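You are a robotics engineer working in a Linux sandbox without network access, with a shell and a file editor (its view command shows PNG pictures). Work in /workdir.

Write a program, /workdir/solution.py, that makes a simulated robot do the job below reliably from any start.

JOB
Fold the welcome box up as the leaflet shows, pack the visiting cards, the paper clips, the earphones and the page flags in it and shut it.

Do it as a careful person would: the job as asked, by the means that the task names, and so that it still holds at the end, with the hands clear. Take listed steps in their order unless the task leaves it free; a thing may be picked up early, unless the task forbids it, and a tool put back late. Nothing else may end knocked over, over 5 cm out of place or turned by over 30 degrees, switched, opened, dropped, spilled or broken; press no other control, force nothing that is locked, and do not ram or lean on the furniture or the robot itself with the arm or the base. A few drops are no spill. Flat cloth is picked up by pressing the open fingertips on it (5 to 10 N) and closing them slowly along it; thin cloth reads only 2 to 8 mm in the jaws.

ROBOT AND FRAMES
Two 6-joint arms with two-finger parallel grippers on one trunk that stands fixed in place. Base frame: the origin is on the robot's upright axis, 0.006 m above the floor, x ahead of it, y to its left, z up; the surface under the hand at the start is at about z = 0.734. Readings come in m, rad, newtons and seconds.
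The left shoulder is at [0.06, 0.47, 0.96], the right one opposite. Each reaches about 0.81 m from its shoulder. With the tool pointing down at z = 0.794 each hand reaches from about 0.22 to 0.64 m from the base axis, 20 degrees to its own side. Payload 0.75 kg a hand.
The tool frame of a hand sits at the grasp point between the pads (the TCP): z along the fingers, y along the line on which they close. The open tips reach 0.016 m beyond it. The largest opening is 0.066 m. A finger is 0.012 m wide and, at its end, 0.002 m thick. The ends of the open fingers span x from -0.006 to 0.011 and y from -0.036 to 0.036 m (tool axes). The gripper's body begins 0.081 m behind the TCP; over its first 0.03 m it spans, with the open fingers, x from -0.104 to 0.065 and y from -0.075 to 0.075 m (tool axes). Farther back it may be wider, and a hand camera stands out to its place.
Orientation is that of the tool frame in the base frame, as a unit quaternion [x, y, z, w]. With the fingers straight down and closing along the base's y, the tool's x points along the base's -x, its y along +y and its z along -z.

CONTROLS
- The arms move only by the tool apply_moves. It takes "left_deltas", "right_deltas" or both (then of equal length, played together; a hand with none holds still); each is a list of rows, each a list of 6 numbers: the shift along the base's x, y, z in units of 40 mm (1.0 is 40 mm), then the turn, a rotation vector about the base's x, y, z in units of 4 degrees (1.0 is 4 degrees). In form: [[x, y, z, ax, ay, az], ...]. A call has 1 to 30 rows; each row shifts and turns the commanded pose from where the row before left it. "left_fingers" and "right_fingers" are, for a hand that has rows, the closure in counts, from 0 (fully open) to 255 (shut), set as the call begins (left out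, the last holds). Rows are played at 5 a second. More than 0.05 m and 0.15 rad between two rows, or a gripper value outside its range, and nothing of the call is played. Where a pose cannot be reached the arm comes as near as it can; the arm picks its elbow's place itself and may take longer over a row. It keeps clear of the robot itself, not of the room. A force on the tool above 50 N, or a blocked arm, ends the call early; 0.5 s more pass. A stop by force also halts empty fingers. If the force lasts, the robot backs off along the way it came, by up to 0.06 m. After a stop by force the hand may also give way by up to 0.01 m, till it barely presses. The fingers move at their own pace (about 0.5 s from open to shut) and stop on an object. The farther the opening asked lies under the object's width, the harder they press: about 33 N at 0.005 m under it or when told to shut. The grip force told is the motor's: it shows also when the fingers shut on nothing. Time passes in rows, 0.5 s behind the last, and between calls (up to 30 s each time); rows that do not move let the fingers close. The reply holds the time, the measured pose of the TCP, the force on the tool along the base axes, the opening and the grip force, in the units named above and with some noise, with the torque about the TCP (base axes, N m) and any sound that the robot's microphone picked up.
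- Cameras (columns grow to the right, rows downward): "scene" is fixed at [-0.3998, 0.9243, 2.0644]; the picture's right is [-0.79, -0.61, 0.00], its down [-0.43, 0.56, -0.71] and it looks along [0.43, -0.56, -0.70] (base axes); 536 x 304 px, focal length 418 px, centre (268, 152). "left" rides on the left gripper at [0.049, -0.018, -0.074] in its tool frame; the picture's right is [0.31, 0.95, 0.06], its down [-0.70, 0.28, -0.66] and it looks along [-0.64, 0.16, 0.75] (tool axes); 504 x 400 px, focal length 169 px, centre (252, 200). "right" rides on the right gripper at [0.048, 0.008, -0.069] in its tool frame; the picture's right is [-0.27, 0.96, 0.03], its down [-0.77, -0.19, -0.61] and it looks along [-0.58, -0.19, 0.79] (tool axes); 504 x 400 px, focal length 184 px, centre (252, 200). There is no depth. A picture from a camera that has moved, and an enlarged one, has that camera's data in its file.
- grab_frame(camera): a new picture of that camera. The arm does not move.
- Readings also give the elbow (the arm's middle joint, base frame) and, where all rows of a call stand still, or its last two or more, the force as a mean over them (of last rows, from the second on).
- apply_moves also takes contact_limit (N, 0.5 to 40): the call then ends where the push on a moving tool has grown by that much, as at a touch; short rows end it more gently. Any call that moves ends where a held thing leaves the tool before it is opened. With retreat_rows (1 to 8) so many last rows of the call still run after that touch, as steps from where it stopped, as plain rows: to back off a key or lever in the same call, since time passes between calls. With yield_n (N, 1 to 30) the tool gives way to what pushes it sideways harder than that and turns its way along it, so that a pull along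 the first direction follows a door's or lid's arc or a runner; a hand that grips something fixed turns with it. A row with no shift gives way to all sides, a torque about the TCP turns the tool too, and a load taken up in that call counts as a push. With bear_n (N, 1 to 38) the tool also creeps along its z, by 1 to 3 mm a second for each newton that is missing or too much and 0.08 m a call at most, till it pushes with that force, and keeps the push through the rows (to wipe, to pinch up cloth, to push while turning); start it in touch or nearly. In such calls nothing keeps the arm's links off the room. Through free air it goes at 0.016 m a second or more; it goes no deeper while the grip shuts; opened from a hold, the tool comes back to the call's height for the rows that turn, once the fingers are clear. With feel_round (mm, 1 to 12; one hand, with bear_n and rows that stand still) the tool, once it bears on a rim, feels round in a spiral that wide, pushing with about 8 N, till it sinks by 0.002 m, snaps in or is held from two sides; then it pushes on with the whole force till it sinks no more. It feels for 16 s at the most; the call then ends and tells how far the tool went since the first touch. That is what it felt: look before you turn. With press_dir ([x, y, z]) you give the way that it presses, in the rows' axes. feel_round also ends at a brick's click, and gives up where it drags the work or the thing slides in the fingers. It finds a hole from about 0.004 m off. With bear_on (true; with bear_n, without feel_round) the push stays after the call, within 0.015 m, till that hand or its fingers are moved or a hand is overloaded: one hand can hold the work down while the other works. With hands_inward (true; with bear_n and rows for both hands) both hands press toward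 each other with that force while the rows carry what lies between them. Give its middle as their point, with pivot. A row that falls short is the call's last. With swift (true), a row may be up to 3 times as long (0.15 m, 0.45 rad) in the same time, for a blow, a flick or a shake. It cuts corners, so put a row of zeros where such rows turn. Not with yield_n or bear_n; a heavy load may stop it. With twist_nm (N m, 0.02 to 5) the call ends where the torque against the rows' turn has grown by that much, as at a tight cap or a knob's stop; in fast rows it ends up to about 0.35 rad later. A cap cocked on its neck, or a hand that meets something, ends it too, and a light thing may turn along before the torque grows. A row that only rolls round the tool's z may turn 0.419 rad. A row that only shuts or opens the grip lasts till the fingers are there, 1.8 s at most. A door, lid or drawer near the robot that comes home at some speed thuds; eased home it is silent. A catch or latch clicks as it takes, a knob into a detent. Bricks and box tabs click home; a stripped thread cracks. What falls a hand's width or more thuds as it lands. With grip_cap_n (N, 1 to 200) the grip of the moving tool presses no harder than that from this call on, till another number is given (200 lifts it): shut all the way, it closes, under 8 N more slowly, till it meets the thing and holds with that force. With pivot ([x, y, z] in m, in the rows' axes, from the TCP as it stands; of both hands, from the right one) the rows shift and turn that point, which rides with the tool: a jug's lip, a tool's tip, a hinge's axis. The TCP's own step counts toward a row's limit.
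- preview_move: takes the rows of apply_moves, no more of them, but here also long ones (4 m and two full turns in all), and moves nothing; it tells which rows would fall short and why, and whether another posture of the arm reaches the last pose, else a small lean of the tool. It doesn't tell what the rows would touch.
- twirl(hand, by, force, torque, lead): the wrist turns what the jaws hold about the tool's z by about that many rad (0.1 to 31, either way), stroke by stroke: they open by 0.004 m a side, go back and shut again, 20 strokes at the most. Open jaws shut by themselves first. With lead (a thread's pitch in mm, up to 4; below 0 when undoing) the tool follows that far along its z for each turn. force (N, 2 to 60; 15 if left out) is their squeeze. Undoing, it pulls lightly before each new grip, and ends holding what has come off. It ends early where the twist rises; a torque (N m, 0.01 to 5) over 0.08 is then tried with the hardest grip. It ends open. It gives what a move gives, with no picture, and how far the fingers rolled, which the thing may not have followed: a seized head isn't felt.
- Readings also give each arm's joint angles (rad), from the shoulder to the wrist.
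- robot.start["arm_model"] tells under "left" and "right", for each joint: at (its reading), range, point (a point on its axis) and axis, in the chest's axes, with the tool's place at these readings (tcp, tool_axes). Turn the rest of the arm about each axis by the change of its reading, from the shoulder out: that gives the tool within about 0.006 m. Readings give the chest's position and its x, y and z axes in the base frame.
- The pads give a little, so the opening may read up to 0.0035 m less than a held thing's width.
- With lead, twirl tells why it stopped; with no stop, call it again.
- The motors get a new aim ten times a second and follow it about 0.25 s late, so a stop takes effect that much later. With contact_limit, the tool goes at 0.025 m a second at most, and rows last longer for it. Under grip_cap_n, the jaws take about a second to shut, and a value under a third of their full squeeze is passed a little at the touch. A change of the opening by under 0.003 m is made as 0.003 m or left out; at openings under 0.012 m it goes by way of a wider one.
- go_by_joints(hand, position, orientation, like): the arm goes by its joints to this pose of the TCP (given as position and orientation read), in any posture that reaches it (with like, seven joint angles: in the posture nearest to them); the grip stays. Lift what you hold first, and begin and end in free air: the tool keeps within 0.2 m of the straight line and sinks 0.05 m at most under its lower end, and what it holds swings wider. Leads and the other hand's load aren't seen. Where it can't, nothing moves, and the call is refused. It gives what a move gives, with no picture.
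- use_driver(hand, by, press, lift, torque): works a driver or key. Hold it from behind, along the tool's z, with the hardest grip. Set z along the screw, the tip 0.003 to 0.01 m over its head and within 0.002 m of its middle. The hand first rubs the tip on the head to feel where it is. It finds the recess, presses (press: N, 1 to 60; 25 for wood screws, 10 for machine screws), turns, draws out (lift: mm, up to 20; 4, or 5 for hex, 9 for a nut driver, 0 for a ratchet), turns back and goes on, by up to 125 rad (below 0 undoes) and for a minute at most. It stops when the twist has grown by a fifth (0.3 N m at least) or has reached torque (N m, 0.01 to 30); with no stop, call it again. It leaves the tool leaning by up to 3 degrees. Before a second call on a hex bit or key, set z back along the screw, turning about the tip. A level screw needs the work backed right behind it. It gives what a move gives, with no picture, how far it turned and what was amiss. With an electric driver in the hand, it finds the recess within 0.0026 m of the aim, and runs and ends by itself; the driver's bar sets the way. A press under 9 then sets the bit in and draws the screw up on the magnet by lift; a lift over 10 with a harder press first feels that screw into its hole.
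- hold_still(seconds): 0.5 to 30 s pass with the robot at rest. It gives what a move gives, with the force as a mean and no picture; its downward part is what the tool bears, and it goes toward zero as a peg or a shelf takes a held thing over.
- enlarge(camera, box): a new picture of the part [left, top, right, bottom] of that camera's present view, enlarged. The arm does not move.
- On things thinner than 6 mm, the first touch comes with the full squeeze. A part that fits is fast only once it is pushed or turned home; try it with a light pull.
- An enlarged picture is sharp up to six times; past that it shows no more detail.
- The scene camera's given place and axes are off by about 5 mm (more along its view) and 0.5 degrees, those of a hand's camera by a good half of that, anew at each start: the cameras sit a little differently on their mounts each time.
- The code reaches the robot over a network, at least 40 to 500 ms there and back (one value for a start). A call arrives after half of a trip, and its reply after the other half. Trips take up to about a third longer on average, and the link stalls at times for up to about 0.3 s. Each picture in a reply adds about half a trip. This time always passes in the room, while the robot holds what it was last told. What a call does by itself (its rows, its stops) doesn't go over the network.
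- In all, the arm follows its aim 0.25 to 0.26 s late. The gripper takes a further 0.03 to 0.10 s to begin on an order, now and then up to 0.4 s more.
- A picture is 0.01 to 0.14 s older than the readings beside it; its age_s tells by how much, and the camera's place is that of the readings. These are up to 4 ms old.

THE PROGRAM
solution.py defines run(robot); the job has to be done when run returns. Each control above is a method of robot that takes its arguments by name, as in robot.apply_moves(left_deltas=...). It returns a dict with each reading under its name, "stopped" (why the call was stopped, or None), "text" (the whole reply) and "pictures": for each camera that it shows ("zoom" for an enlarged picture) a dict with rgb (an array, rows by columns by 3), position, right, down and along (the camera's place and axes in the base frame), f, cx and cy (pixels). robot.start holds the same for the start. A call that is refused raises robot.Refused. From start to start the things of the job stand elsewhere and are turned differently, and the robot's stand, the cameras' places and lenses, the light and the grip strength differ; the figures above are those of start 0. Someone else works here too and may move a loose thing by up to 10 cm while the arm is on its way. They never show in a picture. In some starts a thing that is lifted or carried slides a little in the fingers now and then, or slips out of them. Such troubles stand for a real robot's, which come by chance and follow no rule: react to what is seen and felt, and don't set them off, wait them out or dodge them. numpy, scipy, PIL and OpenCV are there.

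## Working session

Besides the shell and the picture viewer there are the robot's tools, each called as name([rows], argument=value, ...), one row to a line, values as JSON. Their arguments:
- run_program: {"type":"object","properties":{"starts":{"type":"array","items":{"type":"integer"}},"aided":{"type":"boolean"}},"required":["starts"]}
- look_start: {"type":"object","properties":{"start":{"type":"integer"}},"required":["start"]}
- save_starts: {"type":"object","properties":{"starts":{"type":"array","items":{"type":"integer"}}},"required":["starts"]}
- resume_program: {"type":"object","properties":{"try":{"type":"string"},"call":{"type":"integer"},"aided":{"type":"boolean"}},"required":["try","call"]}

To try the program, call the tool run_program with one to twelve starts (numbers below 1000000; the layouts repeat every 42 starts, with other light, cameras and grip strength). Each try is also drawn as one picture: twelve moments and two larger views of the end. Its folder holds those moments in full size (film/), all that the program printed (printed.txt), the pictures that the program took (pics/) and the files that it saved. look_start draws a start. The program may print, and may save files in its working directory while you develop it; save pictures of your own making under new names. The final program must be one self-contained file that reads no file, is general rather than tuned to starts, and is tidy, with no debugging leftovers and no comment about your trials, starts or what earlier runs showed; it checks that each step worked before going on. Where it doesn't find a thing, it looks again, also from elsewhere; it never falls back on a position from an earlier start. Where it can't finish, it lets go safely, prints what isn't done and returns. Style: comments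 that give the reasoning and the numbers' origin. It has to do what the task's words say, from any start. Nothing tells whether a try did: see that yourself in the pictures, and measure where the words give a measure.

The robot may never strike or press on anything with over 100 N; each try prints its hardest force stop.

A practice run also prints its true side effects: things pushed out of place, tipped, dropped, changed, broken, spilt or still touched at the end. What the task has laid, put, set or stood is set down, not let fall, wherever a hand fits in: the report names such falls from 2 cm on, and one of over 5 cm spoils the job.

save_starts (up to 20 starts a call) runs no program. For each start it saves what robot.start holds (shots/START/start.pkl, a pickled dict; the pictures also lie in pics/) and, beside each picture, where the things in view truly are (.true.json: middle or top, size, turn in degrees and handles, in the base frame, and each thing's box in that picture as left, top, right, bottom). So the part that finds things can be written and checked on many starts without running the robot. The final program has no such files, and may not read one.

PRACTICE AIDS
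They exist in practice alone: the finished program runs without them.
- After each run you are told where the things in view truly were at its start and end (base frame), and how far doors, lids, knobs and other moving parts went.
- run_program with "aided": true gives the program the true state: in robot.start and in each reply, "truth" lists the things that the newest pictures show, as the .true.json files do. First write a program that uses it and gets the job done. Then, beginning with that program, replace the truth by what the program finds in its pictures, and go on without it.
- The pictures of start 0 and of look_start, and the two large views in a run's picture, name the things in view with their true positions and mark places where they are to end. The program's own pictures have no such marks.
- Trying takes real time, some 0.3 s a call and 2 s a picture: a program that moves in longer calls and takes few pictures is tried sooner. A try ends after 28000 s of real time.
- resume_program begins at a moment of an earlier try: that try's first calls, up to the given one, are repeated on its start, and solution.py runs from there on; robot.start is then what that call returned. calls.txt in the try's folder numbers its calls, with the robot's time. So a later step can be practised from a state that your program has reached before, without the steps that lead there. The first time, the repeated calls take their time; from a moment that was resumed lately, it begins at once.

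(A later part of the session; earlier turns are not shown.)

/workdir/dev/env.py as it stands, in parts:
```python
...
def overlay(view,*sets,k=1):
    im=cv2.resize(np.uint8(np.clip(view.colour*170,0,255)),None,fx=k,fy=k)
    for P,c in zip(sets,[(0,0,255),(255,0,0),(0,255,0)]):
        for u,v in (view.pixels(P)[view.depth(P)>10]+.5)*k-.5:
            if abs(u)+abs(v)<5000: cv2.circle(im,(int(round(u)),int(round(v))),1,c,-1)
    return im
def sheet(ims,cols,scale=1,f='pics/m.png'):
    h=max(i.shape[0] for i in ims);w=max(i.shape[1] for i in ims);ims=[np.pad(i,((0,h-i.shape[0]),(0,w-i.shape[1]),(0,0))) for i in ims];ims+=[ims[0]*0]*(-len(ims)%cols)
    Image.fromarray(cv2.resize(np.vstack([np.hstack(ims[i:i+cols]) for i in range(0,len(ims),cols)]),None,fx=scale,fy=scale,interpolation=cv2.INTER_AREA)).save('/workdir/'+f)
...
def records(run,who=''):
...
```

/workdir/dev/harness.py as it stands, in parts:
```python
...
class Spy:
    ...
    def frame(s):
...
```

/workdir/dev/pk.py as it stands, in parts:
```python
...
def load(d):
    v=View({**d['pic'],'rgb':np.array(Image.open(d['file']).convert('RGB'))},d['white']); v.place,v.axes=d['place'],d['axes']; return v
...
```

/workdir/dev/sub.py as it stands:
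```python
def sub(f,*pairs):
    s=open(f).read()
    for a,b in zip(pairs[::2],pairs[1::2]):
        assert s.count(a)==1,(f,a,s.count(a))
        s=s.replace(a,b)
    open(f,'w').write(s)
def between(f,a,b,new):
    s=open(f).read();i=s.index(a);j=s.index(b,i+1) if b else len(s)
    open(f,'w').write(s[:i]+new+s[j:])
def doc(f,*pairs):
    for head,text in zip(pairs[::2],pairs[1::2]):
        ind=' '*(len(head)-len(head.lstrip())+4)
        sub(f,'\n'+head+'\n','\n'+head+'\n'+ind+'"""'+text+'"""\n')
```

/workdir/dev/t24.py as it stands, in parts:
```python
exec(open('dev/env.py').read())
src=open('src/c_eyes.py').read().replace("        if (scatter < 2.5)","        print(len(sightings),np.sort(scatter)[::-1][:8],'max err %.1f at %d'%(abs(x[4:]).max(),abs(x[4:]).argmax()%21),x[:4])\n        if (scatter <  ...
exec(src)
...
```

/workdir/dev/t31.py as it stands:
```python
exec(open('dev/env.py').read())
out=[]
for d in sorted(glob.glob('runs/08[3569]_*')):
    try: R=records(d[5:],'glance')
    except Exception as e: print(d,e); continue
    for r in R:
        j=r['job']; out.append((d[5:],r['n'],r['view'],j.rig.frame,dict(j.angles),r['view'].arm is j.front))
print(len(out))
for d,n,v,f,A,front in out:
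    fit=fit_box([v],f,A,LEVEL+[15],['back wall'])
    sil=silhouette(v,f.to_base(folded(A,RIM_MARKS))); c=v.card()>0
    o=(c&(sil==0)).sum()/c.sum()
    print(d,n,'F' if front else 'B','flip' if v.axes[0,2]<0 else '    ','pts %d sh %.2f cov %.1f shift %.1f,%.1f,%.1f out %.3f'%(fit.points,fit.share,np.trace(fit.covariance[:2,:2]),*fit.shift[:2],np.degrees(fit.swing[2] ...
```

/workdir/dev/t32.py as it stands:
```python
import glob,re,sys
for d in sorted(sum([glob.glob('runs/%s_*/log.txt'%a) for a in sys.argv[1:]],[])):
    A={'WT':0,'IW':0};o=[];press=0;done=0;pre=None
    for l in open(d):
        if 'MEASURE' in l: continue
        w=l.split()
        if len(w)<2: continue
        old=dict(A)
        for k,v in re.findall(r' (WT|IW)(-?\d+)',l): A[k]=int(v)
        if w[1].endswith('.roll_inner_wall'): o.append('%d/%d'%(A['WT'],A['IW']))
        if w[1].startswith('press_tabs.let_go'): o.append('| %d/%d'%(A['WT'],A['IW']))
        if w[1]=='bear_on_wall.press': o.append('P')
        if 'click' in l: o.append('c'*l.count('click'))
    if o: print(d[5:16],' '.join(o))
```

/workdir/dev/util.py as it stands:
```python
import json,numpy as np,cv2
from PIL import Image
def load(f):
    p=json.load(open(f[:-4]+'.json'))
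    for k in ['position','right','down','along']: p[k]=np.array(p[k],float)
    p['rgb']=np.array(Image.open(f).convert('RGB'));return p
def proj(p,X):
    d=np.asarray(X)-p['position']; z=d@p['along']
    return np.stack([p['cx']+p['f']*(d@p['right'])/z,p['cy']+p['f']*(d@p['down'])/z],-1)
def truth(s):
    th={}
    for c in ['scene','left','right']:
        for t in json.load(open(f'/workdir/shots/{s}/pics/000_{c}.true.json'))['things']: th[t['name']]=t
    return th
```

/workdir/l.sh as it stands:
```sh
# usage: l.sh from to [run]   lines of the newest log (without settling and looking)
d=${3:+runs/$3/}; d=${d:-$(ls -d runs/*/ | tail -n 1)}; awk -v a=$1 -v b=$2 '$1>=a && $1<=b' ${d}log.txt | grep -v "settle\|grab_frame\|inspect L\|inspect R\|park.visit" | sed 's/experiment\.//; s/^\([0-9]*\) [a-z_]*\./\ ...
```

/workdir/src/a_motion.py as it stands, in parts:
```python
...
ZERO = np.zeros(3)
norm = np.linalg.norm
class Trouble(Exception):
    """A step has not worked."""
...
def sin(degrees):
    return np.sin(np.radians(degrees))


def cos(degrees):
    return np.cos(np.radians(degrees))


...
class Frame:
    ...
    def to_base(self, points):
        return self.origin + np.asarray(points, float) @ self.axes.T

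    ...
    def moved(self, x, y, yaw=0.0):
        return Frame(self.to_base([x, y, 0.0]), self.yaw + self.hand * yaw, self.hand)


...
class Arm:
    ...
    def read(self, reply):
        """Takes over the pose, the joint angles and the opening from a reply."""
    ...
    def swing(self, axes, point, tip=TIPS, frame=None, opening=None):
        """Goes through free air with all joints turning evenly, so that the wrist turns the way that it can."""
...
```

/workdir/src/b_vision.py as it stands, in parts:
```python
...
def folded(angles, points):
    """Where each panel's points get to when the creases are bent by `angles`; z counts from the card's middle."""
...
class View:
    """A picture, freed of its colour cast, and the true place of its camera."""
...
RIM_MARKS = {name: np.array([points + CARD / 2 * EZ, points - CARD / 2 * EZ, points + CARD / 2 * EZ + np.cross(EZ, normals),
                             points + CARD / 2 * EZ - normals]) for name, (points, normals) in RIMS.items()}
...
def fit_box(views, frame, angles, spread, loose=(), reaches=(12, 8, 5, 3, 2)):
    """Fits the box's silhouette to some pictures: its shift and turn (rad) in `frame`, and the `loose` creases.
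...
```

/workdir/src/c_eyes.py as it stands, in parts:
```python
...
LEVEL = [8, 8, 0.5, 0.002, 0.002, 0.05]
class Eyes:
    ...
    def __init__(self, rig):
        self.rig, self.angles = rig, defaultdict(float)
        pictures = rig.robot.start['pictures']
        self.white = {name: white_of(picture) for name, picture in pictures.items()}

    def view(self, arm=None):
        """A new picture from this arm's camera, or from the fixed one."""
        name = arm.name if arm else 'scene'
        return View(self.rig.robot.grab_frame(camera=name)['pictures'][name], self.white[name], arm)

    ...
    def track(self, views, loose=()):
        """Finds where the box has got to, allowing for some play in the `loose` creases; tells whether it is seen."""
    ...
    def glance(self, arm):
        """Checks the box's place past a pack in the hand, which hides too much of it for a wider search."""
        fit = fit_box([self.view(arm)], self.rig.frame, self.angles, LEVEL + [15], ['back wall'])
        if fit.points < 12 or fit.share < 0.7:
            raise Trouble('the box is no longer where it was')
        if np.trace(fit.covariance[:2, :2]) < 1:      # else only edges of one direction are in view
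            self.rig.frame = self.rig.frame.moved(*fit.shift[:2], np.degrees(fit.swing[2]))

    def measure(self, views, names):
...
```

```bash
cd /workdir && cat dev/env.py; time python3 dev/t31.py > /tmp/t31.txt; sort -t' ' -k1,1 /tmp/t31.txt | awk '{print $NF, $0}' | sort -n | awk 'NR%10==1 || NR>105' | cut -c1-130
```

```text
import sys,glob,pickle,json,time;sys.path.insert(0,'/workdir/dev')
exec(''.join(open(f).read() for f in sorted(glob.glob('/workdir/src/*.py'))))
from PIL import Image
from util import truth
np.set_printoptions(precision=1,suppress=True,linewidth=200)
def true_frame(th):
    loc={'lid':(0,207.2),'left lid wing':(-100.8,210.3),'right lid wing':(100.8,210.3),'lid flap':(0,303.6),'back wall':(0,106.1),'left back ear':(-111,105.7),'right back ear':(111,105.7),'left front ear':(-111,-107.5),'right front ear':(111,-107.5),'inner wall':(0,-161.8),'front wall':(0,-106.3),'wall top':(0,-134.2)}
    A=np.array([v for k,v in loc.items() if 'welcome box '+k in th]);B=1000*np.array([th['welcome box '+k]['centre'][:2] for k in loc if 'welcome box '+k in th])
    a=A-A.mean(0);b=B-B.mean(0);ang=np.degrees(np.arctan2((a[:,0]*b[:,1]-a[:,1]*b[:,0]).sum(),(a*b).sum()));t=th['welcome box']
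    return Frame(np.r_[B.mean(0)-turn(EZ,ang)[:2,:2]@A.mean(0),1000*(t['centre'][2]+sum(t['foot_top_z']))/3-1.5],ang)
def overlay(view,*sets,k=1):
    im=cv2.resize(np.uint8(np.clip(view.colour*170,0,255)),None,fx=k,fy=k)
    for P,c in zip(sets,[(0,0,255),(255,0,0),(0,255,0)]):
        for u,v in (view.pixels(P)[view.depth(P)>10]+.5)*k-.5:
            if abs(u)+abs(v)<5000: cv2.circle(im,(int(round(u)),int(round(v))),1,c,-1)
    return im
def sheet(ims,cols,scale=1,f='pics/m.png'):
    h=max(i.shape[0] for i in ims);w=max(i.shape[1] for i in ims);ims=[np.pad(i,((0,h-i.shape[0]),(0,w-i.shape[1]),(0,0))) for i in ims];ims+=[ims[0]*0]*(-len(ims)%cols)
    Image.fromarray(cv2.resize(np.vstack([np.hstack(ims[i:i+cols]) for i in range(0,len(ims),cols)]),None,fx=scale,fy=scale,interpolation=cv2.INTER_AREA)).save('/workdir/'+f)
import io
class _U(pickle.Unpickler):
    def persistent_load(u,n): return None if n=='spy' else globals()[n]
def thaw(b): return _U(io.BytesIO(b)).load()
def records(run,who=''):
    d=glob.glob('/workdir/runs/%s*'%run)[0];out=[]
    F=sorted(glob.glob(d+'/pics/*.png'),key=lambda f:int(f.split('/')[-1].split('_')[0]));A=pickle.load(open(d+'/state.pkl','rb'))[1];F=F[-len(A):]
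    for i,r in enumerate(A):
        if who not in r['caller']: continue
        (cam,p),=r['reply']['pictures'].items();f=[F[i]]
        if not f: continue
        p['rgb']=np.array(Image.open(f[0]).convert('RGB'));r['cam']=cam;r['pic']=p;r['job']=j=thaw(r['job'])
        arm={a.name:a for a in j.rig.arms}.get(cam);r['view']=View(p,j.eyes.white.get(cam,j.eyes.white['scene']),arm);out.append(r)
    return out
0.000 083_start51 715 F flip pts 30 sh 1.00 cov 0.2 shift -0.3,0.2,-0.1 out 0.000
0.003 085_start26 788 F flip pts 83 sh 0.97 cov 0.1 shift -0.6,0.5,-0.4 out 0.003
0.005 085_start28 829 B flip pts 30 sh 0.97 cov 0.3 shift -1.2,0.5,0.0 out 0.005
0.007 086_start24 792 F flip pts 66 sh 0.90 cov 0.1 shift 0.0,0.7,-0.1 out 0.007
0.009 085_start27 870 B flip pts 48 sh 0.98 cov 0.2 shift -0.7,1.2,-0.2 out 0.009
0.016 083_start54 799 B flip pts 49 sh 0.94 cov 0.1 shift 0.0,-0.1,-0.0 out 0.016
0.022 085_start21 699 B flip pts 142 sh 0.97 cov 0.0 shift 1.1,0.2,-0.1 out 0.022
0.042 083_start57 725 B flip pts 130 sh 0.98 cov 0.0 shift 0.8,0.6,-0.0 out 0.042
0.084 089_start32 805 B      pts 157 sh 0.92 cov 0.0 shift -0.7,0.5,-0.1 out 0.084
0.116 083_start42 785 B      pts 60 sh 1.00 cov 0.2 shift -1.0,0.7,-0.1 out 0.116
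0.155 085_start30 801 B      pts 130 sh 0.98 cov 0.0 shift 0.7,0.3,0.1 out 0.155
0.193 085_start31 826 F      pts 139 sh 0.97 cov 0.0 shift 0.3,-0.3,0.2 out 0.193
0.195 083_start48 699 B      pts 103 sh 0.96 cov 0.0 shift 0.0,0.3,-0.2 out 0.195
0.197 083_start57 815 B flip pts 61 sh 1.00 cov 0.1 shift 0.8,0.5,-0.0 out 0.197
0.214 083_start89 808 F      pts 140 sh 0.97 cov 0.0 shift 0.4,0.1,0.1 out 0.214
0.216 085_start21 754 F      pts 67 sh 1.00 cov 0.1 shift -0.2,-0.4,-0.0 out 0.216
0.220 083_start55 666 B flip pts 132 sh 0.96 cov 0.0 shift 0.1,-0.3,0.1 out 0.220
0.222 083_start57 849 F      pts 125 sh 0.95 cov 0.0 shift 0.5,-0.4,0.0 out 0.222
0.261 086_start24 758 B flip pts 66 sh 0.99 cov 0.1 shift -0.2,0.7,1.3 out 0.261
0.298 083_start59 875 F      pts 52 sh 0.98 cov 0.2 shift -1.3,0.4,-0.2 out 0.298
114 114
real	0m12.957s
user	0m12.790s
sys	0m0.345s
```

```bash
cd /workdir && cat > dev/t33.py <<'EOF'
exec(open('dev/env.py').read())
out=[]
for d in sorted(glob.glob('runs/08[3569]_*')):
    try: R=records(d[5:],'glance')
    except Exception as e: print(d,e); continue
    for r in R:
        j=r['job']; out.append((d[5:],r['n'],r['view'],j.rig.frame,dict(j.angles),r['view'].arm is j.front))
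rng=np.random.default_rng(0)
T=[2,2,0.5,0.002,0.002,0.012,15]
res=[];mv=[]
for d,n,v,f,A,front in out:
    fit=fit_box([v],f,A,T,['back wall'],(8,5,3,2))
    res.append((fit.points,fit.share,norm(fit.shift[:2]),np.trace(fit.covariance[:2,:2]),d,n))
    for k in range(3):
        a=rng.uniform(0,360);r=rng.uniform(25,90)
        g=fit_box([v],f.moved(r*cos(a),r*sin(a),rng.uniform(-10,10)),A,T,['back wall'],(8,5,3,2)); mv.append((g.points,g.share))
for k in (0,1):
    print([ '%s:%d %d %.2f %.1f %.1f'%(r[4],r[5],*r[:4]) for r in sorted(res,key=lambda r:r[k])[:5]])
print([ '%s:%d %d %.2f %.1f %.1f'%(r[4],r[5],*r[:4]) for r in sorted(res,key=lambda r:-r[2])[:5]])
mv=np.array(mv)
for p,s in ((12,.7),(12,.6),(10,.5),(20,.85)): print(p,s,'moved passes',((mv[:,0]>=p)&(mv[:,1]>=s)).mean())
EOF
python3 dev/t33.py; ls runs/088_start32/pics | tail -n 50 | tr '\n' ' '; grep -n grab_frame runs/088_start32/calls.txt | tail -n 26 | cut -c1-80
```

```text
['085_start30:697 23 0.92 0.7 0.5', '089_start39:753 23 1.00 1.5 0.8', '089_start32:859 24 0.92 0.7 0.5', '083_start51:715 27 1.00 0.4 0.2', '085_start28:829 30 0.97 1.2 0.3']
['083_start52:819 93 0.84 0.4 0.0', '089_start32:773 66 0.85 1.5 0.1', '085_start27:836 94 0.85 1.0 0.1', '086_start22:906 65 0.87 0.7 0.2', '085_start23:794 145 0.90 0.2 0.0']
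['086_start20:847 59 0.97 2.6 0.1', '086_start20:730 55 1.00 2.3 0.2', '085_start20:821 58 0.97 2.2 0.1', '085_start26:703 141 0.90 2.1 0.0', '083_start89:778 69 0.99 2.1 0.1']
12 0.7 moved passes 0.21052631578947367
12 0.6 moved passes 0.25146198830409355
10 0.5 moved passes 0.3128654970760234
20 0.85 moved passes 0.08187134502923976
813_left.json 813_left.png 825_left.json 825_left.png 840_right.json 840_right.png 842_right.json 842_right.png 851_right.json 851_right.png 853_right.json 853_right.png 861_right.json 861_right.png 863_right.json 863_right.png 866_right.json 866_right.png 868_right.json 868_right.png 880_right.json 880_right.png 898_right.json 898_right.png 900_right.json 900_right.png 902_right.json 902_right.png 904_right.json 904_right.png 907_right.json 907_right.png 909_right.json 909_right.png 921_right.json 921_right.png 939_right.json 939_right.png 941_right.json 941_right.png 943_right.json 943_right.png 945_right.json 945_right.png 948_right.json 948_right.png 950_right.json 950_right.png 962_right.json 962_right.png 748:748 1659.8 s grab_frame
750:750 1662.1 s grab_frame
762:762 1688.4 s grab_frame
776:776 1716.0 s grab_frame
778:778 1718.1 s grab_frame
787:787 1739.2 s grab_frame
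789:789 1741.3 s grab_frame
797:797 1760.8 s grab_frame
799:799 1762.9 s grab_frame
802:802 1772.3 s grab_frame
804:804 1774.6 s grab_frame
816:816 1794.2 s grab_frame
833:833 1827.2 s grab_frame
835:835 1829.3 s grab_frame
837:837 1832.5 s grab_frame
839:839 1834.7 s grab_frame
842:842 1844.7 s grab_frame
844:844 1847.0 s grab_frame
856:856 1866.9 s grab_frame
873:873 1900.2 s grab_frame
875:875 1902.3 s grab_frame
877:877 1905.5 s grab_frame
879:879 1907.6 s grab_frame
882:882 1917.7 s grab_frame
884:884 1920.0 s grab_frame
896:896 1939.7 s grab_frame
```

```bash
cd /workdir && cat runs/088_start32/pics/880_right.json | head -c 600; cat > dev/t34.py <<'EOF'
exec(open('dev/env.py').read())
r=records('089_start32','glance')[-1];j=r['job'];arm=j.rig.arms[1]
def V(n):
    p=json.load(open('runs/088_start32/pics/%d_right.json'%n));p['rgb']=np.array(Image.open('runs/088_start32/pics/%d_right.png'%n).convert('RGB'))
    return View(p,j.eyes.white['right'],arm)
ims=[]
for a,b,g in ((861,863,880),(902,904,921),(943,945,962)):
    print(j.eyes.track([V(a),V(b)]),j.rig.frame.origin,j.rig.frame.yaw)
    v=V(g)
    for S,R in ((LEVEL+[15],(12,8,5,3,2)),([2,2,0.5,0.002,0.002,0.012,15],(8,5,3,2))):
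        fit=fit_box([v],j.rig.frame,j.angles,S,['back wall'],R);print(fit.points,fit.share,fit.shift)
    ims.append(overlay(v,j.rig.frame.to_base(folded(j.angles,RIM_MARKS)[0])))
sheet(ims[:2],2)
EOF
python3 dev/t34.py
```

```text
{"position": [0.4214, -0.08, 0.9323], "right": [-0.3162, -0.9487, 0.0042], "down": [-0.7621, 0.2567, 0.5945], "along": [-0.565, 0.1847, -0.8041], "f": 167.6, "cx": 252.0, "cy": 200.0, "age_s": 0.039}True [407.7  -0.1 742.5] -0.24156932909250511
32 0.6956521739130435 [9.5 0.3 0. ]
42 0.875 [2.2 0.3 0.2]
True [407.9  -0.1 742.5] -0.24650431906182313
35 0.813953488372093 [ 7.7  0.3 -0. ]
33 0.8048780487804879 [1.1 0.3 0. ]
True [407.8  -0.  742.5] -0.2579021976142762
33 0.7333333333333333 [9.3 0.3 0.1]
35 0.8333333333333334 [2.8 0.4 0.1]
```

View /workdir/pics/m.png

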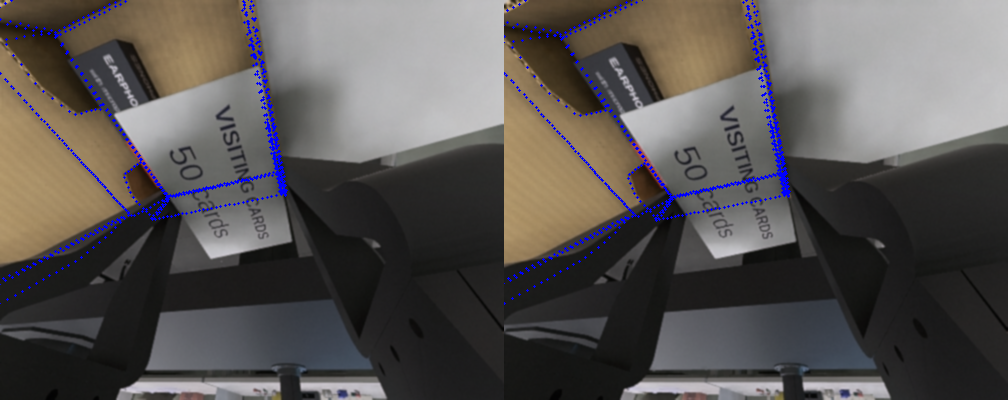

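```bash
cd /workdir && python3 - <<'EOF'
exec(open('dev/sub.py').read())
sub('src/c_eyes.py','''        fit = fit_box([self.view(arm)], self.rig.frame, self.angles, LEVEL + [15], ['back wall'])
        if fit.points < 12 or fit.share < 0.7:
            raise Trouble('the box is no longer where it was')
        if np.trace(fit.covariance[:2, :2]) < 1:      # else only edges of one direction are in view
            self.rig.frame = self.rig.frame.moved(*fit.shift[:2], np.degrees(fit.swing[2]))
''','''        # It has just been found, to about 2 mm. Given more play, the fit would take a finger's edge for the box's.
        frame = self.rig.frame
        fit = fit_box([self.view(arm)], frame, self.angles, [*np.divide(LEVEL, 4), 15], ['back wall'], (8, 5, 3, 2))
        if fit.points >= 50 and fit.share >= 0.85:
            self.rig.frame = frame.moved(*fit.shift[:2], np.degrees(fit.swing[2]))
        elif (fit.points < 12 or fit.share < 0.7) and norm(frame.origin - self.doubted) > 5:
            self.doubted = frame.origin     # if a free hand then finds it in the same place, it was only hidden
            raise Trouble('the box is not seen where it was')
''','''        self.rig, self.angles = rig, defaultdict(float)
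''','''        self.rig, self.angles, self.doubted = rig, defaultdict(float), ZERO
''')
EOF
ls runs | tail -n 12; for d in runs/09[012]*; do echo $d; head -c 900 $d/printed.txt; echo; tail -n 1 $d/calls.txt; done; cat dev/stub.py; cat dev/e1.py
```

```text
088_start35
088_start36
088_start37
088_start38
088_start39
088_start40
088_start41
089_start32
089_start39
090_start39
091_start39
092_start39
runs/090_start39
RFE=90 WT=24 IW=46 FW=90 RBE=91 LBE=93 RS=90 LS=92 LFE=90 [0.403, 0.015, 0.744] 3.0
{'left_position': [0.3872, 0.0471, 0.7774], 'left_wrist_force': [-3.1, 2.4, 31.6], 'left_opening': 0.0325, 'right_position': [0.4627, -0.0639, 0.8115], 'right_wrist_force': [2.5, -3.5, 3.8], 'right_opening': 0.051}

383 804.7 s grab_frame
runs/091_start39
RFE=90 FW=90 IW=120 WT=59 RBE=93 LBE=94 LFE=90 RS=90 LS=92 [0.404, 0.017, 0.744] 4.0
{'left_position': [0.3879, 0.0473, 0.7777], 'left_wrist_force': [-1.5, -0.8, 27.9], 'left_opening': 0.0331, 'right_position': [0.4457, -0.0607, 0.7628], 'right_wrist_force': [-6.9, -8.4, 10.7], 'right_opening': 0.0084}

393 819.6 s grab_frame
runs/092_start39

419 897.6 s apply_moves
import pickle
def run(robot):
    out=[robot.start]
    for c in ('right','left'): out.append(robot.grab_frame(camera=c))
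    th={}
    for r in out:
        t=r.get('truth') or []
        if isinstance(t,dict): t=t['things']
        th.update({x['name']:x for x in t})
    print(' '.join('%s=%.0f'%(''.join(w[0] for w in n.split()[2:]).upper(),x['now']) for n,x in th.items() if 'now' in x and abs(x['now'])>1), th['welcome box']['centre'], th['welcome box']['yaw'])
    print({k:v for k,v in robot.start.items() if k[-8:] in ('position','st_force','_opening') and 'chest' not in k})
    pickle.dump((out,th),open('snap.pkl','wb'))
def experiment(job):
    rig=job.rig; f=rig.frame; R,L=job.front,job.back
    tcp,axes=R.true_pose(); tip=tcp+axes@R.tip
    rig.frame=Frame(np.append((tip-turn(EZ,3)@[38,-78.4,0])[:2],f.origin[2]),3,f.hand)
    for a,force in ((R,(0,0,-8.)),(L,(0,-1,-27.))):
        a.aim_here(); a.force=np.array(force); a.sent=a.command()
    job.press_tabs()
```

```bash
cd /workdir && python3 dev/t32.py 077 078 083 085 086 089 | cut -c1-150; cat dev/harness.py
```

```text
077_start0/ 8/20 18/32 30/41 48/42 66/42 77/48 91/49 94/54 | 71/109 P cc P
077_start11 32/1 43/4 55/6 70/13 75/25 90/30 93/31 98/38 98/50 | 70/110 P cc P
077_start15 21/5 38/11 50/14 67/16 71/30 72/43 73/68 75/74 75/74 | 70/110 P cc P
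077_start17 28/1 40/5 55/9 77/10 84/18 91/30 98/38 98/39 98/52 | 66/114 P P P P P P cc P
077_start18 29/1 43/5 57/9 69/14 72/28 78/40 79/45 81/57 83/67 | 69/111 P cc P
077_start19 19/6 35/12 51/16 68/16 84/16 98/18 99/30 98/48 | 71/109 P cc P
077_start2/ 29/1 41/4 55/8 69/13 74/24 94/30 94/27 98/35 98/34 98/45 98/45 | 75/105 P cc P
077_start9/ 22/6 37/10 54/14 69/18 74/33 96/30 98/35 98/49 | 71/109 P cc P
078_start11 22/1 40/7 54/10 68/14 71/31 76/46 77/45 81/58 86/64 | 72/108 P cc P
078_start18 30/1 44/5 60/9 70/13 73/29 78/43 79/46 89/48 89/48 92/55 | 70/110 P cc 85/94 85/94 85/94 85/94 85/94 85/94 85/94 85/94 | 85/96 P P P P P P
078_start3/ 27/1 41/5 56/9 69/14 74/26 88/32 98/34 98/49 98/49 | 71/110 P cc P
078_start43 26/1 43/6 55/9 69/14 72/32 86/37 97/42 98/50 98/50 | 70/110 P cc P
078_start46 30/1 45/5 60/9 69/16 72/30 76/46 77/48 84/57 84/56 90/60 90/59 | 71/109 P cc P
078_start47 28/1 42/5 56/9 70/16 92/16 92/30 97/39 97/36 98/46 | 66/114 P cc P P P P P 93/86 93/86 93/86 93/86 93/86 93/86 93/86 93/86 | 90/91 P 90/89
078_start49 26/2 41/6 53/9 68/13 74/24 88/32 98/37 98/50 98/50 | 72/108 P cc P
078_start50 21/4 36/9 49/13 65/14 71/27 72/41 76/63 79/71 | 70/110 P P cc P
078_start56 16/1 34/9 52/11 69/13 73/28 89/34 98/36 98/50 | 71/109 P cc P
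078_start58 30/1 44/4 61/9 69/14 72/30 88/35 98/36 98/46 | 69/111 P cc P
083_start42 31/1 43/4 59/9 70/15 72/29 81/40 82/41 86/50 90/58 | 71/109 P cc P
083_start44 26/3 41/7 56/11 69/15 74/30 87/35 97/42 98/49 | 71/109 P cc P
083_start48 24/5 37/9 52/13 66/14 89/16 93/25 97/37 97/38 98/54 | 68/112 P cc P
083_start51 30/3 44/6 59/10 75/12 91/12 99/20 99/34 99/36 99/46 | 71/109 P cc P
083_start52 30/1 45/5 60/9 70/16 72/31 70/54 71/53 76/65 77/65 81/69 81/69 | 71/110 P cc P
083_start54 30/1 43/5 59/9 68/14 71/28 71/44 81/57 84/67 | 70/110 P cc P
083_start55 30/1 45/5 61/9 69/18 73/33 86/36 87/35 97/37 98/38 98/47 | 67/113 P cc P
083_start57 31/2 44/4 55/7 71/12 75/23 90/30 97/39 97/38 98/52 | 67/113 P cc P
083_start59 10/1 33/12 52/12 69/14 72/28 85/33 88/34 98/37 98/52 | 73/108 P cc P
083_start60 23/4 39/9 57/13 70/16 72/31 84/38 85/38 94/45 98/51 | 72/108 P cc P
083_start61 21/4 38/10 54/13 69/16 72/31 90/31 98/37 98/37 98/52 | 69/111 P cc P
083_start89 3/22 11/39 18/56 19/71 18/91 14/117 14/124 14/133 | 59/120 P P cc P
085_start20 29/1 42/4 59/9 70/13 73/27 75/47 84/52 84/52 93/54 94/53 | 70/110 P cc P
085_start21 16/8 32/15 47/19 66/19 72/32 87/35 98/36 98/50 | 72/109 P cc P
085_start22 28/1 42/5 55/9 69/13 74/24 80/37 81/41 86/49 91/56 | 72/108 P cc P
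085_start23 21/2 40/8 56/11 72/11 90/11 98/18 98/34 98/34 99/48 | 69/111 P cc P
085_start24 28/2 41/6 56/10 69/15 73/28 92/32 98/37 98/37 98/50 | 70/110 P cc P
085_start25 21/6 36/12 51/16 67/18 70/32 74/46 77/46 81/56 84/65 | 71/109 P cc P
085_start26 25/3 42/8 50/10 71/12 74/25 80/36 97/36 98/51 98/51 | 70/110 P cc P
085_start27 34/4 43/5 58/9 68/16 71/31 82/40 85/40 91/47 98/50 98/49 | 70/110 P cc P
085_start28 11/6 29/17 47/18 68/18 71/30 76/46 77/48 80/59 85/66 86/65 | 70/110 P cc P
085_start29 21/1 35/6 53/11 68/13 75/20 81/39 83/44 91/44 94/44 97/48 97/49 | 65/115 P cc P
085_start30 6/1 32/12 52/12 71/12 90/12 98/18 98/35 98/47 | 71/109 P P cc P
085_start31 23/3 40/8 50/11 66/12 85/18 97/19 98/21 98/35 98/36 98/48 | 65/115 P cc P
086_start20 34/1 44/3 60/7 71/13 74/27 80/45 81/45 89/46 89/46 97/49 97/49 | 72/108 P cc P
086_start22 34/3 44/4 56/8 69/14 76/23 89/32 98/36 98/37 98/49 | 70/110 P cc P
086_start24 20/6 35/12 49/15 68/16 71/29 74/46 84/49 86/49 90/58 | 71/109 P cc P
086_start27 29/1 42/5 55/9 78/9 79/23 89/27 98/38 98/37 98/48 | 70/111 P cc P
089_start32 26/4 41/9 56/13 68/18 71/31 71/50 72/52 74/66 74/77 | 69/111 P cc P
089_start39 8/16 20/31 35/37 50/37 68/38 86/37 88/36 98/39 98/52 | 71/109 P cc P

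# ---- dev harness
import pickle, sys
np.set_printoptions(precision=1, suppress=True, linewidth=200)
CAL = {16: dict(left=[-5.9, 4.0, -7.5, 23.8, -9.2, 23.7, -0.0, -6.0, -5.2, -2.9, -2.5, 0.1, -2.8, 2.0, -1.2, -0.1, 0.0, -2.8, -5.9], right=[-13.4, 1.5, -7.8, 46.3, -12.1, -42.3, 4.7, -0.4, -3.6, -0.8, -3.7, -0.1, -3.4, -4.0, -3.7, 0.0, -0.0, -4.9, -2.4], box=([0.3665, -0.0171, 0.7478], -2.35)),
 12: dict(left=[13.5, 0.9, -0.4, -47.7, 16.0, -32.5, 1.2, -2.1, 1.1, -3.9, -4.3, 0.6, 2.4, -2.4, -2.8, 0.1, -0.2, -3.3, -6.0], right=[5.3, 1.7, 1.4, -21.4, 4.4, 67.2, 1.1, 3.0, -2.5, -2.4, -2.5, 0.3, 1.4, 1.1, 0.2, 0.0, -0.3, -4.5, -4.0], box=([0.4034, -0.0115, 0.7418], -13.2))}
SHORT = {'left side': 'LS', 'right side': 'RS', 'left front ear': 'LF', 'right front ear': 'RF', 'left back ear': 'LB', 'right back ear': 'RB', 'front wall': 'FW', 'wall top': 'WT', 'inner wall': 'IW', 'back wall': 'BW', 'lid': 'LID', 'left lid wing': 'LW', 'right lid wing': 'RW', 'lid flap': 'FL'}
def _box(x0, x1, y0, y1, z0, z1, st=8):
    g = np.stack(np.meshgrid(*[np.linspace(a, b, int(abs(b - a) / st) + 2) for a, b in ((x0, x1), (y0, y1), (z0, z1))], indexing='ij'), -1)
    m = np.ones(g.shape[:3], bool); m[1:-1, 1:-1, 1:-1] = False
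    return g[m]
_BODY = np.vstack([_box(-18, 20, -75, 75, -98, -72), _box(38, 72, -30, 30, -105, -65), _box(-112, -36, -23, 23, -135, -95), _box(-36, 22, -35, 35, -200, -100)])
def _cloud(arm, o):
    P = Posture(arm.side, joint_angles(arm.side, arm.tcp, arm.axes)); T, R, pt = P.tcp, P.axes, P.joint_points; f = []
    for s in range(0, 89, 4):
        for y in (o + .1 * s, o + min(.47 * s, 17 + .3 * (s - 36), 25.5)):
            for x in np.linspace(max(-2 - .36 * s, -26), min(8 + .3 * s, 28), 4): f += [(x, y, 16 - s), (x, -y, 16 - s)]
    a = (pt[3] + (pt[2] - pt[3]) * np.linspace(0, 1, 20)[:, None])[:, None] + np.vstack([np.eye(3), -np.eye(3)]) * 30
    return T + np.array(f) @ R.T, np.vstack([T + _BODY @ R.T, a.reshape(-1, 3)])
import io
class _P(pickle.Pickler):
    def persistent_id(p, o): return 'spy' if type(o) is Spy else 'ZERO' if type(o) is View else o.__name__ if isinstance(o, type) and globals().get(o.__name__) is o else None
def freeze(o):
    b = io.BytesIO(); _P(b).dump(o); return b.getvalue()
class Spy:
    """wraps the robot: counts calls, logs, saves state"""
    def __init__(s, robot):
        s.robot = robot; s.start = robot.start; s.Refused = robot.Refused; s.n = 0; s.job = None; s.states = {}; s.th = {}; s.old = []; s.oldbox = ''
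        s.dry = type(robot).__name__ == 'Dry'; s.f = open('/dev/null' if s.dry else 'log.txt', 'w'); s.note(robot.start); s.r = robot.start; s.op = {}; s.pics = []
    def note(s, r):
        t = r.get('truth') or []
        if isinstance(t, dict): t = t['things']
        s.fresh = {x['name']: x for x in t}; s.th.update(s.fresh)
    def ang(s): return {b: s.th['welcome box ' + a]['now'] for a, b in SHORT.items() if 'welcome box ' + a in s.th}
    def frame(s):
        f = s.job.rig.frame; yaw = f.yaw
        if s.dry or 'welcome box' not in s.th: return f
        c = np.array(s.th['welcome box']['centre']) * 1000
        for n, sg, off in (('back wall', 0, (0, 81.5)), ('front wall', 180, (0, -81.6)), ('left side', 90, (-86.5, 0)), ('right side', -90, (86.5, 0))):
            if 'welcome box ' + n in s.fresh:
                t = s.fresh['welcome box ' + n]; a = t['axis']; yaw = np.degrees(np.arctan2(a[1], a[0])) - sg
                if 'welcome box' not in s.fresh: c = np.array(t['pivot']) * 1000 - turn(EZ, yaw) @ [*off, 0]
                yaw = (yaw + 90) % 180 - 90; break
        return Frame([c[0], c[1], f.origin[2]], yaw, f.hand)
    def changes(s):
        now = ['%s%.0f' % kv for kv in s.ang().items() if abs(kv[1]) > .5]; A = s.ang()
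        if A.get('IW', 0) > 55 and (s.job.rig.sounds.count('click') < 2 or 'click' in s.r.get('text', '')):
            c = np.cumsum([A['FW'], A['WT'], A['IW']]); now.append('tab%.1f,%.1f' % (-81.6 - cos(c) @ [49.3, 6.5, 49.9], 1.5 + sin(c) @ [49.3, 6.5, 49.9]))
        o = ' '.join(a for a in now if a not in s.old); s.old = now
        if 'welcome box' in s.th:
            f = s.frame(); g = s.job.rig.frame; v = ' box%.0f,%.0f,%.0f' % (*g.from_base(f.origin)[:2], (f.yaw - g.yaw) * g.hand) + (' tilt%d' % s.th['welcome box']['tilt'] if s.th['welcome box']['tilt'] else '')
            v = v.replace('-0', '0')
            if v != s.oldbox: o += v
            s.oldbox = v
        return o
    def __getattr__(s, name):
        def call(**k):
            r = getattr(s.robot, name)(**k); s.n += 1; s.note(r); s.k = k
            if name in ('grab_frame', 'enlarge'):
                s.f.write('%d %s %s %s\n' % (s.n, s.caller(), name, k['camera'])); s.pics.append(dict(n=s.n, caller=s.caller(), ang=s.ang(), th=dict(s.th), reply={**{a: b for a, b in r.items() if a not in ('truth', 'text')}, 'pictures': {c: {a: b for a, b in p.items() if a != 'rgb'} for c, p in r['pictures'].items()}}, job=None if s.dry else freeze(s.job)))
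            else: s.r = r
            return r
        return call
    def caller(s):
        f = sys._getframe(2); o = []
        while f and len(o) < 2:
            if type(f.f_locals.get('self')).__name__ not in ('Arm', 'Rig') and f.f_code.co_name not in ('_take', 'call', 'sweep', '<lambda>', 'g'): o.append(f.f_code.co_name)
            elif f.f_code.co_name in ('settle', 'touch', 'press', 'insist', 'give_way'): o.append(f.f_code.co_name)
            if f.f_code.co_name == 'run': break
            f = f.f_back
        return '.'.join(o[::-1])
    def close(s):
        s.states[s.n] = freeze(s.job); s.f.close()
        if not s.dry: pickle.dump((s.states, s.pics), open('state.pkl', 'wb'))
_take0, _set0, _follow0 = Rig.take, Arm.set_aim, Rig.follow
def _take(self, reply):
    s = self.robot
    if s.dry:
        for a in self.arms:
            P = Posture(a.side, a.q_aim); reply.update({a.name + '_position': P.tcp / 1000, a.name + '_orientation': Rotation.from_matrix(P.axes).as_quat(), a.name + '_joint angles': np.insert(a.q_aim, 2, 0), a.name + '_opening': max(s.op.get(a.name, 66), 8) / 1000})
    n = len(self.sounds); _take0(self, reply)
    if 'camera' in s.k: return
    arms = [a for a in self.arms if a.name + '_deltas' in s.k]; arms = [a for a in arms if a is not self.holder] or arms; o = ''
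    for a in arms: o += ' %s %.0f,%.0f,%.1f e%.0f,%.0f,%.0f' % (a.name[0].upper(), *a.where(), *(a.where() - a.aim().point)) + (' f%.0f,%.0f,%.0f' % tuple(a.aim().force) if a.force.any() else '') + ' F%.0f,%.0f,%.0f' % tuple(-np.array(reply[a.name + '_wrist_force']) @ self.frame.axes) + (' w%.1f' % a.opening if a.name + '_fingers' in s.k else '')
    s.f.write('%d %s%s %s %s%s\n' % (s.n, s.caller(), o.replace('-0,', '0,'), s.changes(), ' '.join(self.sounds[n:]), ' STOP ' + reply['stopped'][:70] if reply['stopped'] else ' '.join(l for l in reply['text'].splitlines() if not l.startswith(('left_', 'right_', 'chest', 'clock', 'heard', 'truth')) and 'joints allow' not in l)[:200])); s.f.flush()
def _set(self, point, axes, force):
    _set0(self, point, axes, force); s = self.rig.robot; q = self.q_aim
    if (q[2] < .35 or q[2] > 3.05 or q[4] < .25 or q[4] > 2.15 or abs(q[3]) > 3 or abs(q[5]) > 3 or q[1] > 1.18) and s.__dict__.get('w1') != s.n: s.w1 = s.n; print(s.n, 'UNREACH', s.caller(), self.name, self.aim().point.round(), q.round(2).tolist(), file=sys.stdout if s.dry else s.f)
    if s.dry:
        from scipy.spatial import cKDTree
        C = [_cloud(a, s.op.get(a.name, 66) / 2) for a in self.rig.arms]
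        if len(C) < 2: return
        d = cKDTree(np.vstack(C[0])).query(np.vstack(C[1]))[0].min(); z = min(c[1][:, 2].min() for c in C) - self.rig.frame.origin[2]
        pf = min(np.maximum(c[1][:, 0] - 185, c[1][:, 2] - 830).min() for c in C)
        if min(d, z + 5, pf) < 10 and s.__dict__.get('w2') != s.n: s.w2 = s.n; print('WARN', s.n, s.caller(), 'hands %d table %d platform %d' % (d, z, pf), *[a.aim().point.round().astype(int).tolist() for a in self.rig.arms])
def _follow(self, paths, step=30.0, openings=None, **k):
    for a, w in (openings or {}).items(): self.robot.op[a.name] = w
    _follow0(self, paths, step, openings, **k)
Rig.take, Arm.set_aim, Rig.follow = _take, _set, _follow
def _saving(f):
    def g(self, *a, **k):
        f(self, *a, **k); s = self.robot
        if not s.dry: s.states[s.n] = freeze(s.job)
    return g
Rig.play, Rig.wait = _saving(Rig.play), _saving(Rig.wait)
def say(job, tag):
    s = job.rig.robot; print(s.n, tag, 't%.0f' % s.r['clock'], ' '.join('%s%.0f' % kv for kv in s.ang().items() if abs(kv[1]) > .5))
def shot(job, size=350, at=(0, 0, 30)):
    s = job.rig.robot
    if 'sc' not in s.__dict__: s.sc = s.grab_frame(camera='scene')['pictures']['scene']
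    p = s.sc; d = job.rig.frame.to_base(at) / 1000 - p['position']; z = d @ p['along']; u, v = p['cx'] + p['f'] * (d @ p['right']) / z, p['cy'] + p['f'] * (d @ p['down']) / z; h = size / 2000 * p['f'] / z
    s.enlarge(camera='scene', box=[int(max(0, u - h * 1.76)), int(max(0, v - h)), int(min(536, u + h * 1.76)), int(min(304, v + h))])
def given(job, n):
    c = CAL[n]; job.rig.frame = Frame(np.array(c['box'][0]) * 1000, c['box'][1]); job.rig.frame = job.rig.robot.frame()
    for a in job.rig.arms:
        x = np.array(c[a.name]); a.zero = x[:6] / 1000; a.give = np.r_[0, x[15:], 0] / 1000; a.shift = x[12:15]; a.aim_here()
def run(robot):
    s = Spy(robot)
    if s.dry: Arm.touch = lambda self, direction=-EZ, reach=8: self.nudge(6 * unit(direction)) or True
    if s.dry: Job.drag = lambda self, within=0: setattr(self.rig, 'frame', self.home); Job.bear_on_wall = lambda self, n: self.back.go(RIDGE_HAND, RIDGE, force=-36 * bearing(-18))
    if s.dry:
        def take(self, name, goals):
            g = self.guesses[name][0]; cost, arm, axes, goal = self.plan(g, goals); print('WARN plan', name, arm.name, round(cost, 2), axes[:, 2].round(2), goal.origin, goal.yaw)
            arm.swing(axes, PAD_HEIGHT - 150 * axes[:, 2], PADS, g.frame, WIDE); arm.go(axes, PAD_HEIGHT, tip=PADS, frame=g.frame, opening=g.size[1]); return arm, axes, goal
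        Packer.take, Packer.survey, Packer.clear, Eyes.fit_errors = take, lambda *a: 0, lambda *a: 0, lambda *a: 0
    if s.dry and not STATE: Job.pack = lambda self: 0
    if STATE:
        class U(pickle.Unpickler):
            def persistent_load(u, n): return s if n == 'spy' else globals()[n]
        jobs = [(U(io.BytesIO(b)).load(), c) for b, c in STATE]
        job, CALL = jobs[0] if s.dry else min(jobs, key=lambda j: sum(norm(a.reading[0] - 1000 * np.array(robot.start[a.name + '_position'])) for a in j[0].rig.arms)); job.rig.robot = s
        if not hasattr(job, 'angles'): job.angles = job.eyes.angles = defaultdict(float, job.eyes.angles)
        for a in job.rig.arms: a.__dict__.setdefault('laden', False)
        job.__dict__.setdefault('foothold', job.rig.holder and job.rig.holder.where()); job.packer.__dict__.setdefault('fetched', {}); job.packer.__dict__.setdefault('pushed', set())
        if not s.dry:
            for a in job.rig.arms: a.read(robot.start)
    else: job = Job(Rig(s)); CALL = 0
    s.job = job; s.n = CALL
    if not s.dry: getattr(sys.stdout, 'reconfigure', dict)(line_buffering=True)
    try: experiment(job)
    except Exception as e:
        if s.dry: raise
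        import traceback; traceback.print_exc(file=s.f); print('CRASH', s.n, repr(e)[:150])
    finally: s.close()
def _track(job): job.rig.frame = job.rig.robot.frame()
Job.track = _track
_etrack, _emeasure = Eyes.track, Eyes.measure
def _et(self, *a, **k):
    s = self.rig.robot
    if s.dry: return True
    f = _etrack(self, *a, **k)
    g = s.frame(); h = self.rig.frame
    s.f.write('%d TRACK %s err %.0f,%.0f,%.1f at %.0f,%.0f,%.0f t%.0f\n' % (s.n, f, *(h.origin - g.origin)[:2], h.yaw - g.yaw, *h.origin[:2], h.yaw, s.r['clock'])); return f
def _em(self, views, names):
    s = self.rig.robot
    if s.dry: return
    _emeasure(self, views, names); h = self.rig.frame.hand
    s.f.write('%d MEASURE %s\n' % (s.n, ' '.join('%s=%.0f/%.0f' % (short(n, h), self.angles[n], s.ang().get(short(n, h), -99)) for n in names)))
Eyes.measure = _em
_clear = Job.stand_clear
def _sc(self):
    import traceback
    s = self.rig.robot
    if sys.exc_info()[0]:
        s.f.write('%d TROUBLE %r\n' % (s.n, sys.exc_info()[1]))
        if sys.exc_info()[0] is not Trouble: traceback.print_exc(file=sys.stdout if s.dry else s.f)
    _clear(self)
Job.stand_clear = _sc
_insp = Job.inspect
def _in(self, *a, **k):
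    v = _insp(self, *a, **k); s = self.rig.robot
    if not s.dry: s.states[s.n] = freeze(s.job)
    return v
Job.inspect = _in
def short(n, hand):
    if isinstance(n, str): return SHORT.get(n, 'FL')
    return SHORT[('right ' if n[1] * hand > 0 else 'left ') + n[0].replace('wing', 'lid wing')]
Eyes.track = _et
_gl = Eyes.glance
def _eg(self, arm):
    s = self.rig.robot
    if s.dry: return
    _gl(self, arm); g = s.frame(); h = self.rig.frame
    s.f.write('%d TRACK glance err %.0f,%.0f,%.1f\n' % (s.n, *(h.origin - g.origin)[:2], h.yaw - g.yaw))
Eyes.glance = _eg
_fp = find_pack
def find_pack(views, name, frame, span):
    p = _fp(views, name, frame, span); s = views[0].arm.rig.robot
    if not s.dry and span[0] < 160 and name in s.th:
        t = s.th[name]; s.f.write('%d PACK %s %d/%d %.2f err %.0f,%.0f,%.0f size %.0f,%.0f\n' % (s.n, name[-5:], len(views), span[0], p.score, *(p.frame.origin[:2] - 1000 * np.array(t['centre'][:2])), (p.frame.yaw - t['yaw'] + 45) % 90 - 45, *(np.sort(p.size[:2]) - 1000 * np.sort(t['size'][:2]))))
    return p
_sl = Job.sight_lid
def _sight(self, flap):
    s = self.rig.robot
    if s.dry:
        self.front.go(FLAP_HAND, (0, -115, self.front.where()[2]), (0, -110, 35), tip=FOREMOST, step=8); return {94: 81, 90: 90}.get(flap, 62)
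    v = _sl(self, flap); A = s.ang(); s.f.write('%d MEASURE sight=%.0f/%.0f\n' % (s.n, v, A.get('LID', 0) + A.get('BW', 0) - 90)); return v
Job.sight_lid = _sight
```

```bash
cd /workdir && sed -n 360,445p runs/088_start39/calls.txt | awk '{printf "%s:%s%s ", $1, $2, ($4=="apply_moves"?"":"("$4")")}'; echo; sh l.sh 398 432 089_start39; sh l.sh 411 440 092_start39
```

```text
360:775.5 361:776.9 362:778.6 363:780.4 364:780.6(grab_frame) 365:782.6 366:782.8(grab_frame) 367:786.5 368:787.5 369:789.8 370:790.9 371:792.0 372:793.6 373:795.9 374:797.3 375:798.8 376:799.7 377:800.8 378:801.8 379:802.7 380:803.5 381:804.3 382:805.8 383:807.0 384:808.3 385:809.9 386:811.5 387:812.7 388:814.8 389:816.5 390:818.2 391:819.3 392:822.6 393:826.5 394:829.1 395:830.2 396:831.3 397:832.8 398:834.2 399:835.6 400:837.5 401:839.4 402:841.0 403:842.3 404:844.1 405:845.4 406:847.3 407:848.2 408:850.0 409:852.0 410:854.0 411:854.9 412:856.7 413:858.4 414:860.2 415:861.0 416:862.9 417:864.2 418:866.7 419:867.7 420:869.2 421:870.7 422:872.5 423:874.8 424:877.4 425:878.5 426:879.9 427:881.4 428:882.9 429:884.3 430:886.2 431:888.4 432:891.1 433:892.2 434:893.7 435:895.2 436:896.6 437:898.1 438:899.9 439:902.2 440:904.9 441:905.9 442:907.4 443:908.9 444:910.4 445:911.8 
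398 roll_inner_wall R 35,-46,32.5 e-3,3,1 f0,0,-2 F-1,1,-2 w39.7 LS90 RS89 RB89 WT86 IW37 box-5,4,1 STOP stopped in row 3 (right hand): the held thing left the tool; the 
399 roll_inner_wall R 36,-46,32.0 e-2,3,0 f0,0,-2 F5,3,-4 w39.7 LS92 RS91 LB90 RB87 WT88 IW36 
400 insist R 36,-46,31.4 e-2,3,-1 f0,-2,-1 F0,-1,-3 box-5,5,1 
401 insist R 36,-47,31.5 e-2,2,-0 f0,-4,1 F2,-2,-3 RB86 WT89 box-5,4,1 
402 roll_inner_wall R 36,-52,26.3 e-2,3,1 f0,0,-2 F6,4,-6 w33.1 WT98 IW39 
403 insist R 36,-53,25.2 e-2,2,0 f0,-1,-2 F5,3,-4 IW41 
404 roll_inner_wall R 36,-58,21.7 e-2,3,1 f0,-1,-1 F7,5,-5 w25.5 IW52 box-5,4,0 
405 pinch_walls R 38,-73,17.6 e0,0,-2 f0,0,-10 F3,4,-11 w22.3 IW59 tab-55.8,4.0 
406 pinch_walls R 37,-71,10.4 e-1,2,-5 f0,0,-13 F0,0,-12 w24.9 LB89 FW89 WT97 IW61 tab-56.6,4.0 
407 pinch_walls R 37,-71,8.6 e-1,2,0 f0,0,-16 F-2,-4,-20 w24.9 tab-56.8,3.9 
408 tilt R 37,-71,7.7 e-1,3,-1 f0,0,-3 F7,6,-5 WT96 IW63 tab-57.2,3.9 
409 tilt R 38,-79,8.3 e0,-3,1 f0,0,-3 F-7,-6,-1 w8.4 RS92 LB90 FW90 WT70 IW110 tab-75.6,3.1 box-5,5,1 
410 tilt R 38,-79,7.7 e0,-1,-1 f0,0,-3 F-9,-8,-0 box-4,5,1 
411 pinch_walls R 38,-79,7.6 e0,0,-0 f0,0,-8 F7,6,-11 WT71 IW109 tab-75.6,3.0 box-5,5,1 
412 let_go L 0,77,147.8 e1,0,-2 F1,0,4 LS90 RS91 LB87 
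413 press_tabs L -76,31,96.5 e0,1,-3 F-1,4,1 w0.0 RS90 box-4,5,1 
414 press_tabs L -65,-74,70.9 e1,2,-3 F2,-7,-1 
415 bear_on_wall L -65,-74,72.2 e1,2,-3 F-1,2,4 tab-75.5,3.0 
416 bear_on_wall L -67,-73,63.0 e-1,3,-3 F0,1,-3 WT72 tab-75.6,3.0 
421 bear_on_wall L -68,-78,53.3 e-2,-2,5 F2,-5,-8 box-5,5,1 
422 press L -67,-78,53.0 e0,0,-0 f0,-6,-17 F-1,-4,-17 WT75 IW105 BW-1 tab-75.7,2.6 
423 press_tabs R 38,-79,6.2 e0,0,-2 f0,0,-8 F7,7,-11 w8.7 WT83 IW98 tab-75.6,1.7 click click
424 press R 38,-79,6.2 e0,0,-0 F-1,-1,2 IW97 
425 press_tabs R 41,-76,8.5 e3,3,2 F-5,-5,3 w14.5 FW89 WT85 IW94 box-5,4,1 
426 press L -68,-79,51.1 e0,-2,-1 f0,-11,-34 F-3,-6,-29 WT95 IW84 BW-1 box-5,4,1 tilt2 
427 press_tabs box-9,3,3 
428 press_tabs L -75,29,102.7 e1,-1,3 F-2,7,2 FW90 box-9,4,3 
429 release_wall R 39,-77,8.3 e1,2,2 F1,0,2 w65.5 
430 release_wall R 38,-79,104.7 e0,0,-2 F0,-1,3 
412 let_go L 6,73,148.4 e1,-2,1 F0,1,4 LS92 RS90 LF90 RF90 LB87 RB86 FW90 WT59 IW120 tab-75.5,4.2 box0,6,0 
413 press_tabs L -74,29,104.1 e2,-1,4 F-2,5,3 w0.0 WT60 tab-75.5,4.1 
414 press_tabs L -64,-76,78.3 e2,0,4 F3,-7,-2 
415 bear_on_wall L -64,-76,78.2 e2,0,4 F1,-8,-2 
416 bear_on_wall L -66,-76,69.0 e0,0,3 F-1,2,-3 tab-75.4,4.1 
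420 bear_on_wall L -65,-78,54.3 e1,-2,6 F2,-3,-8 IW119 tab-75.5,4.1 
421 press L -65,-78,54.3 e0,-1,0 f0,-6,-17 F0,-6,-18 WT61 IW118 BW-1 tab-75.5,4.0 box0,6,0 tilt1 
422 press_tabs R 38,-79,3.2 e0,-1,-0 f0,0,-8 F2,3,-12 w8.7 WT62 tab-75.5,3.9 box0,5,1 tilt1 
423 press R 38,-79,3.2 e0,0,-0 F-3,-3,2 IW117 
424 press_tabs R 40,-78,4.6 e1,1,1 F-3,-3,1 w15.1 LS91 RS89 WT64 IW109 tab-69.6,4.2 box1,4,0 
425 press L -65,-80,53.5 e0,0,-1 f0,-7,-23 F-2,-4,-23 LS90 RS88 FW89 WT71 IW102 tab-69.9,3.4 box1,4,0 tilt1 
426 press_tabs R 40,-78,4.6 e1,1,1 F-4,-2,-0 w9.0 FW90 WT72 IW108 BW-2 tab-75.6,2.9 box-1,6,2 tilt2 
427 press R 40,-78,4.6 e0,0,0 F5,5,0 box-1,5,2 tilt2 
428 press_tabs R 40,-78,4.6 e0,0,0 F5,5,-0 w15.1 LS89 RS89 WT81 IW98 tab-74.4,2.0 click click
429 press L -65,-82,52.7 e0,-2,0 f0,-11,-34 F-3,-7,-30 FW89 WT82 IW97 box-1,4,2 tilt3 
430 bear_on_wall L -65,-83,73.6 e0,-3,2 F0,1,3 WT84 IW95 box-2,4,2 
431 bear_on_wall L -67,-78,66.8 e-1,-2,1 F-1,1,-2 
436 bear_on_wall L -68,-78,51.4 e-2,-2,3 F0,1,-5 box-1,4,2 
437 press L -68,-79,51.1 e0,-2,-0 f0,-11,-34 F-4,-7,-30 WT86 IW94 BW-1 box-1,3,2 tilt2 
438 press_tabs FW90 WT92 IW89 box-5,2,3 tilt1 
439 press_tabs L -75,30,101.7 e1,0,2 F-1,4,4 FW89 WT90 box-5,2,3 
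```

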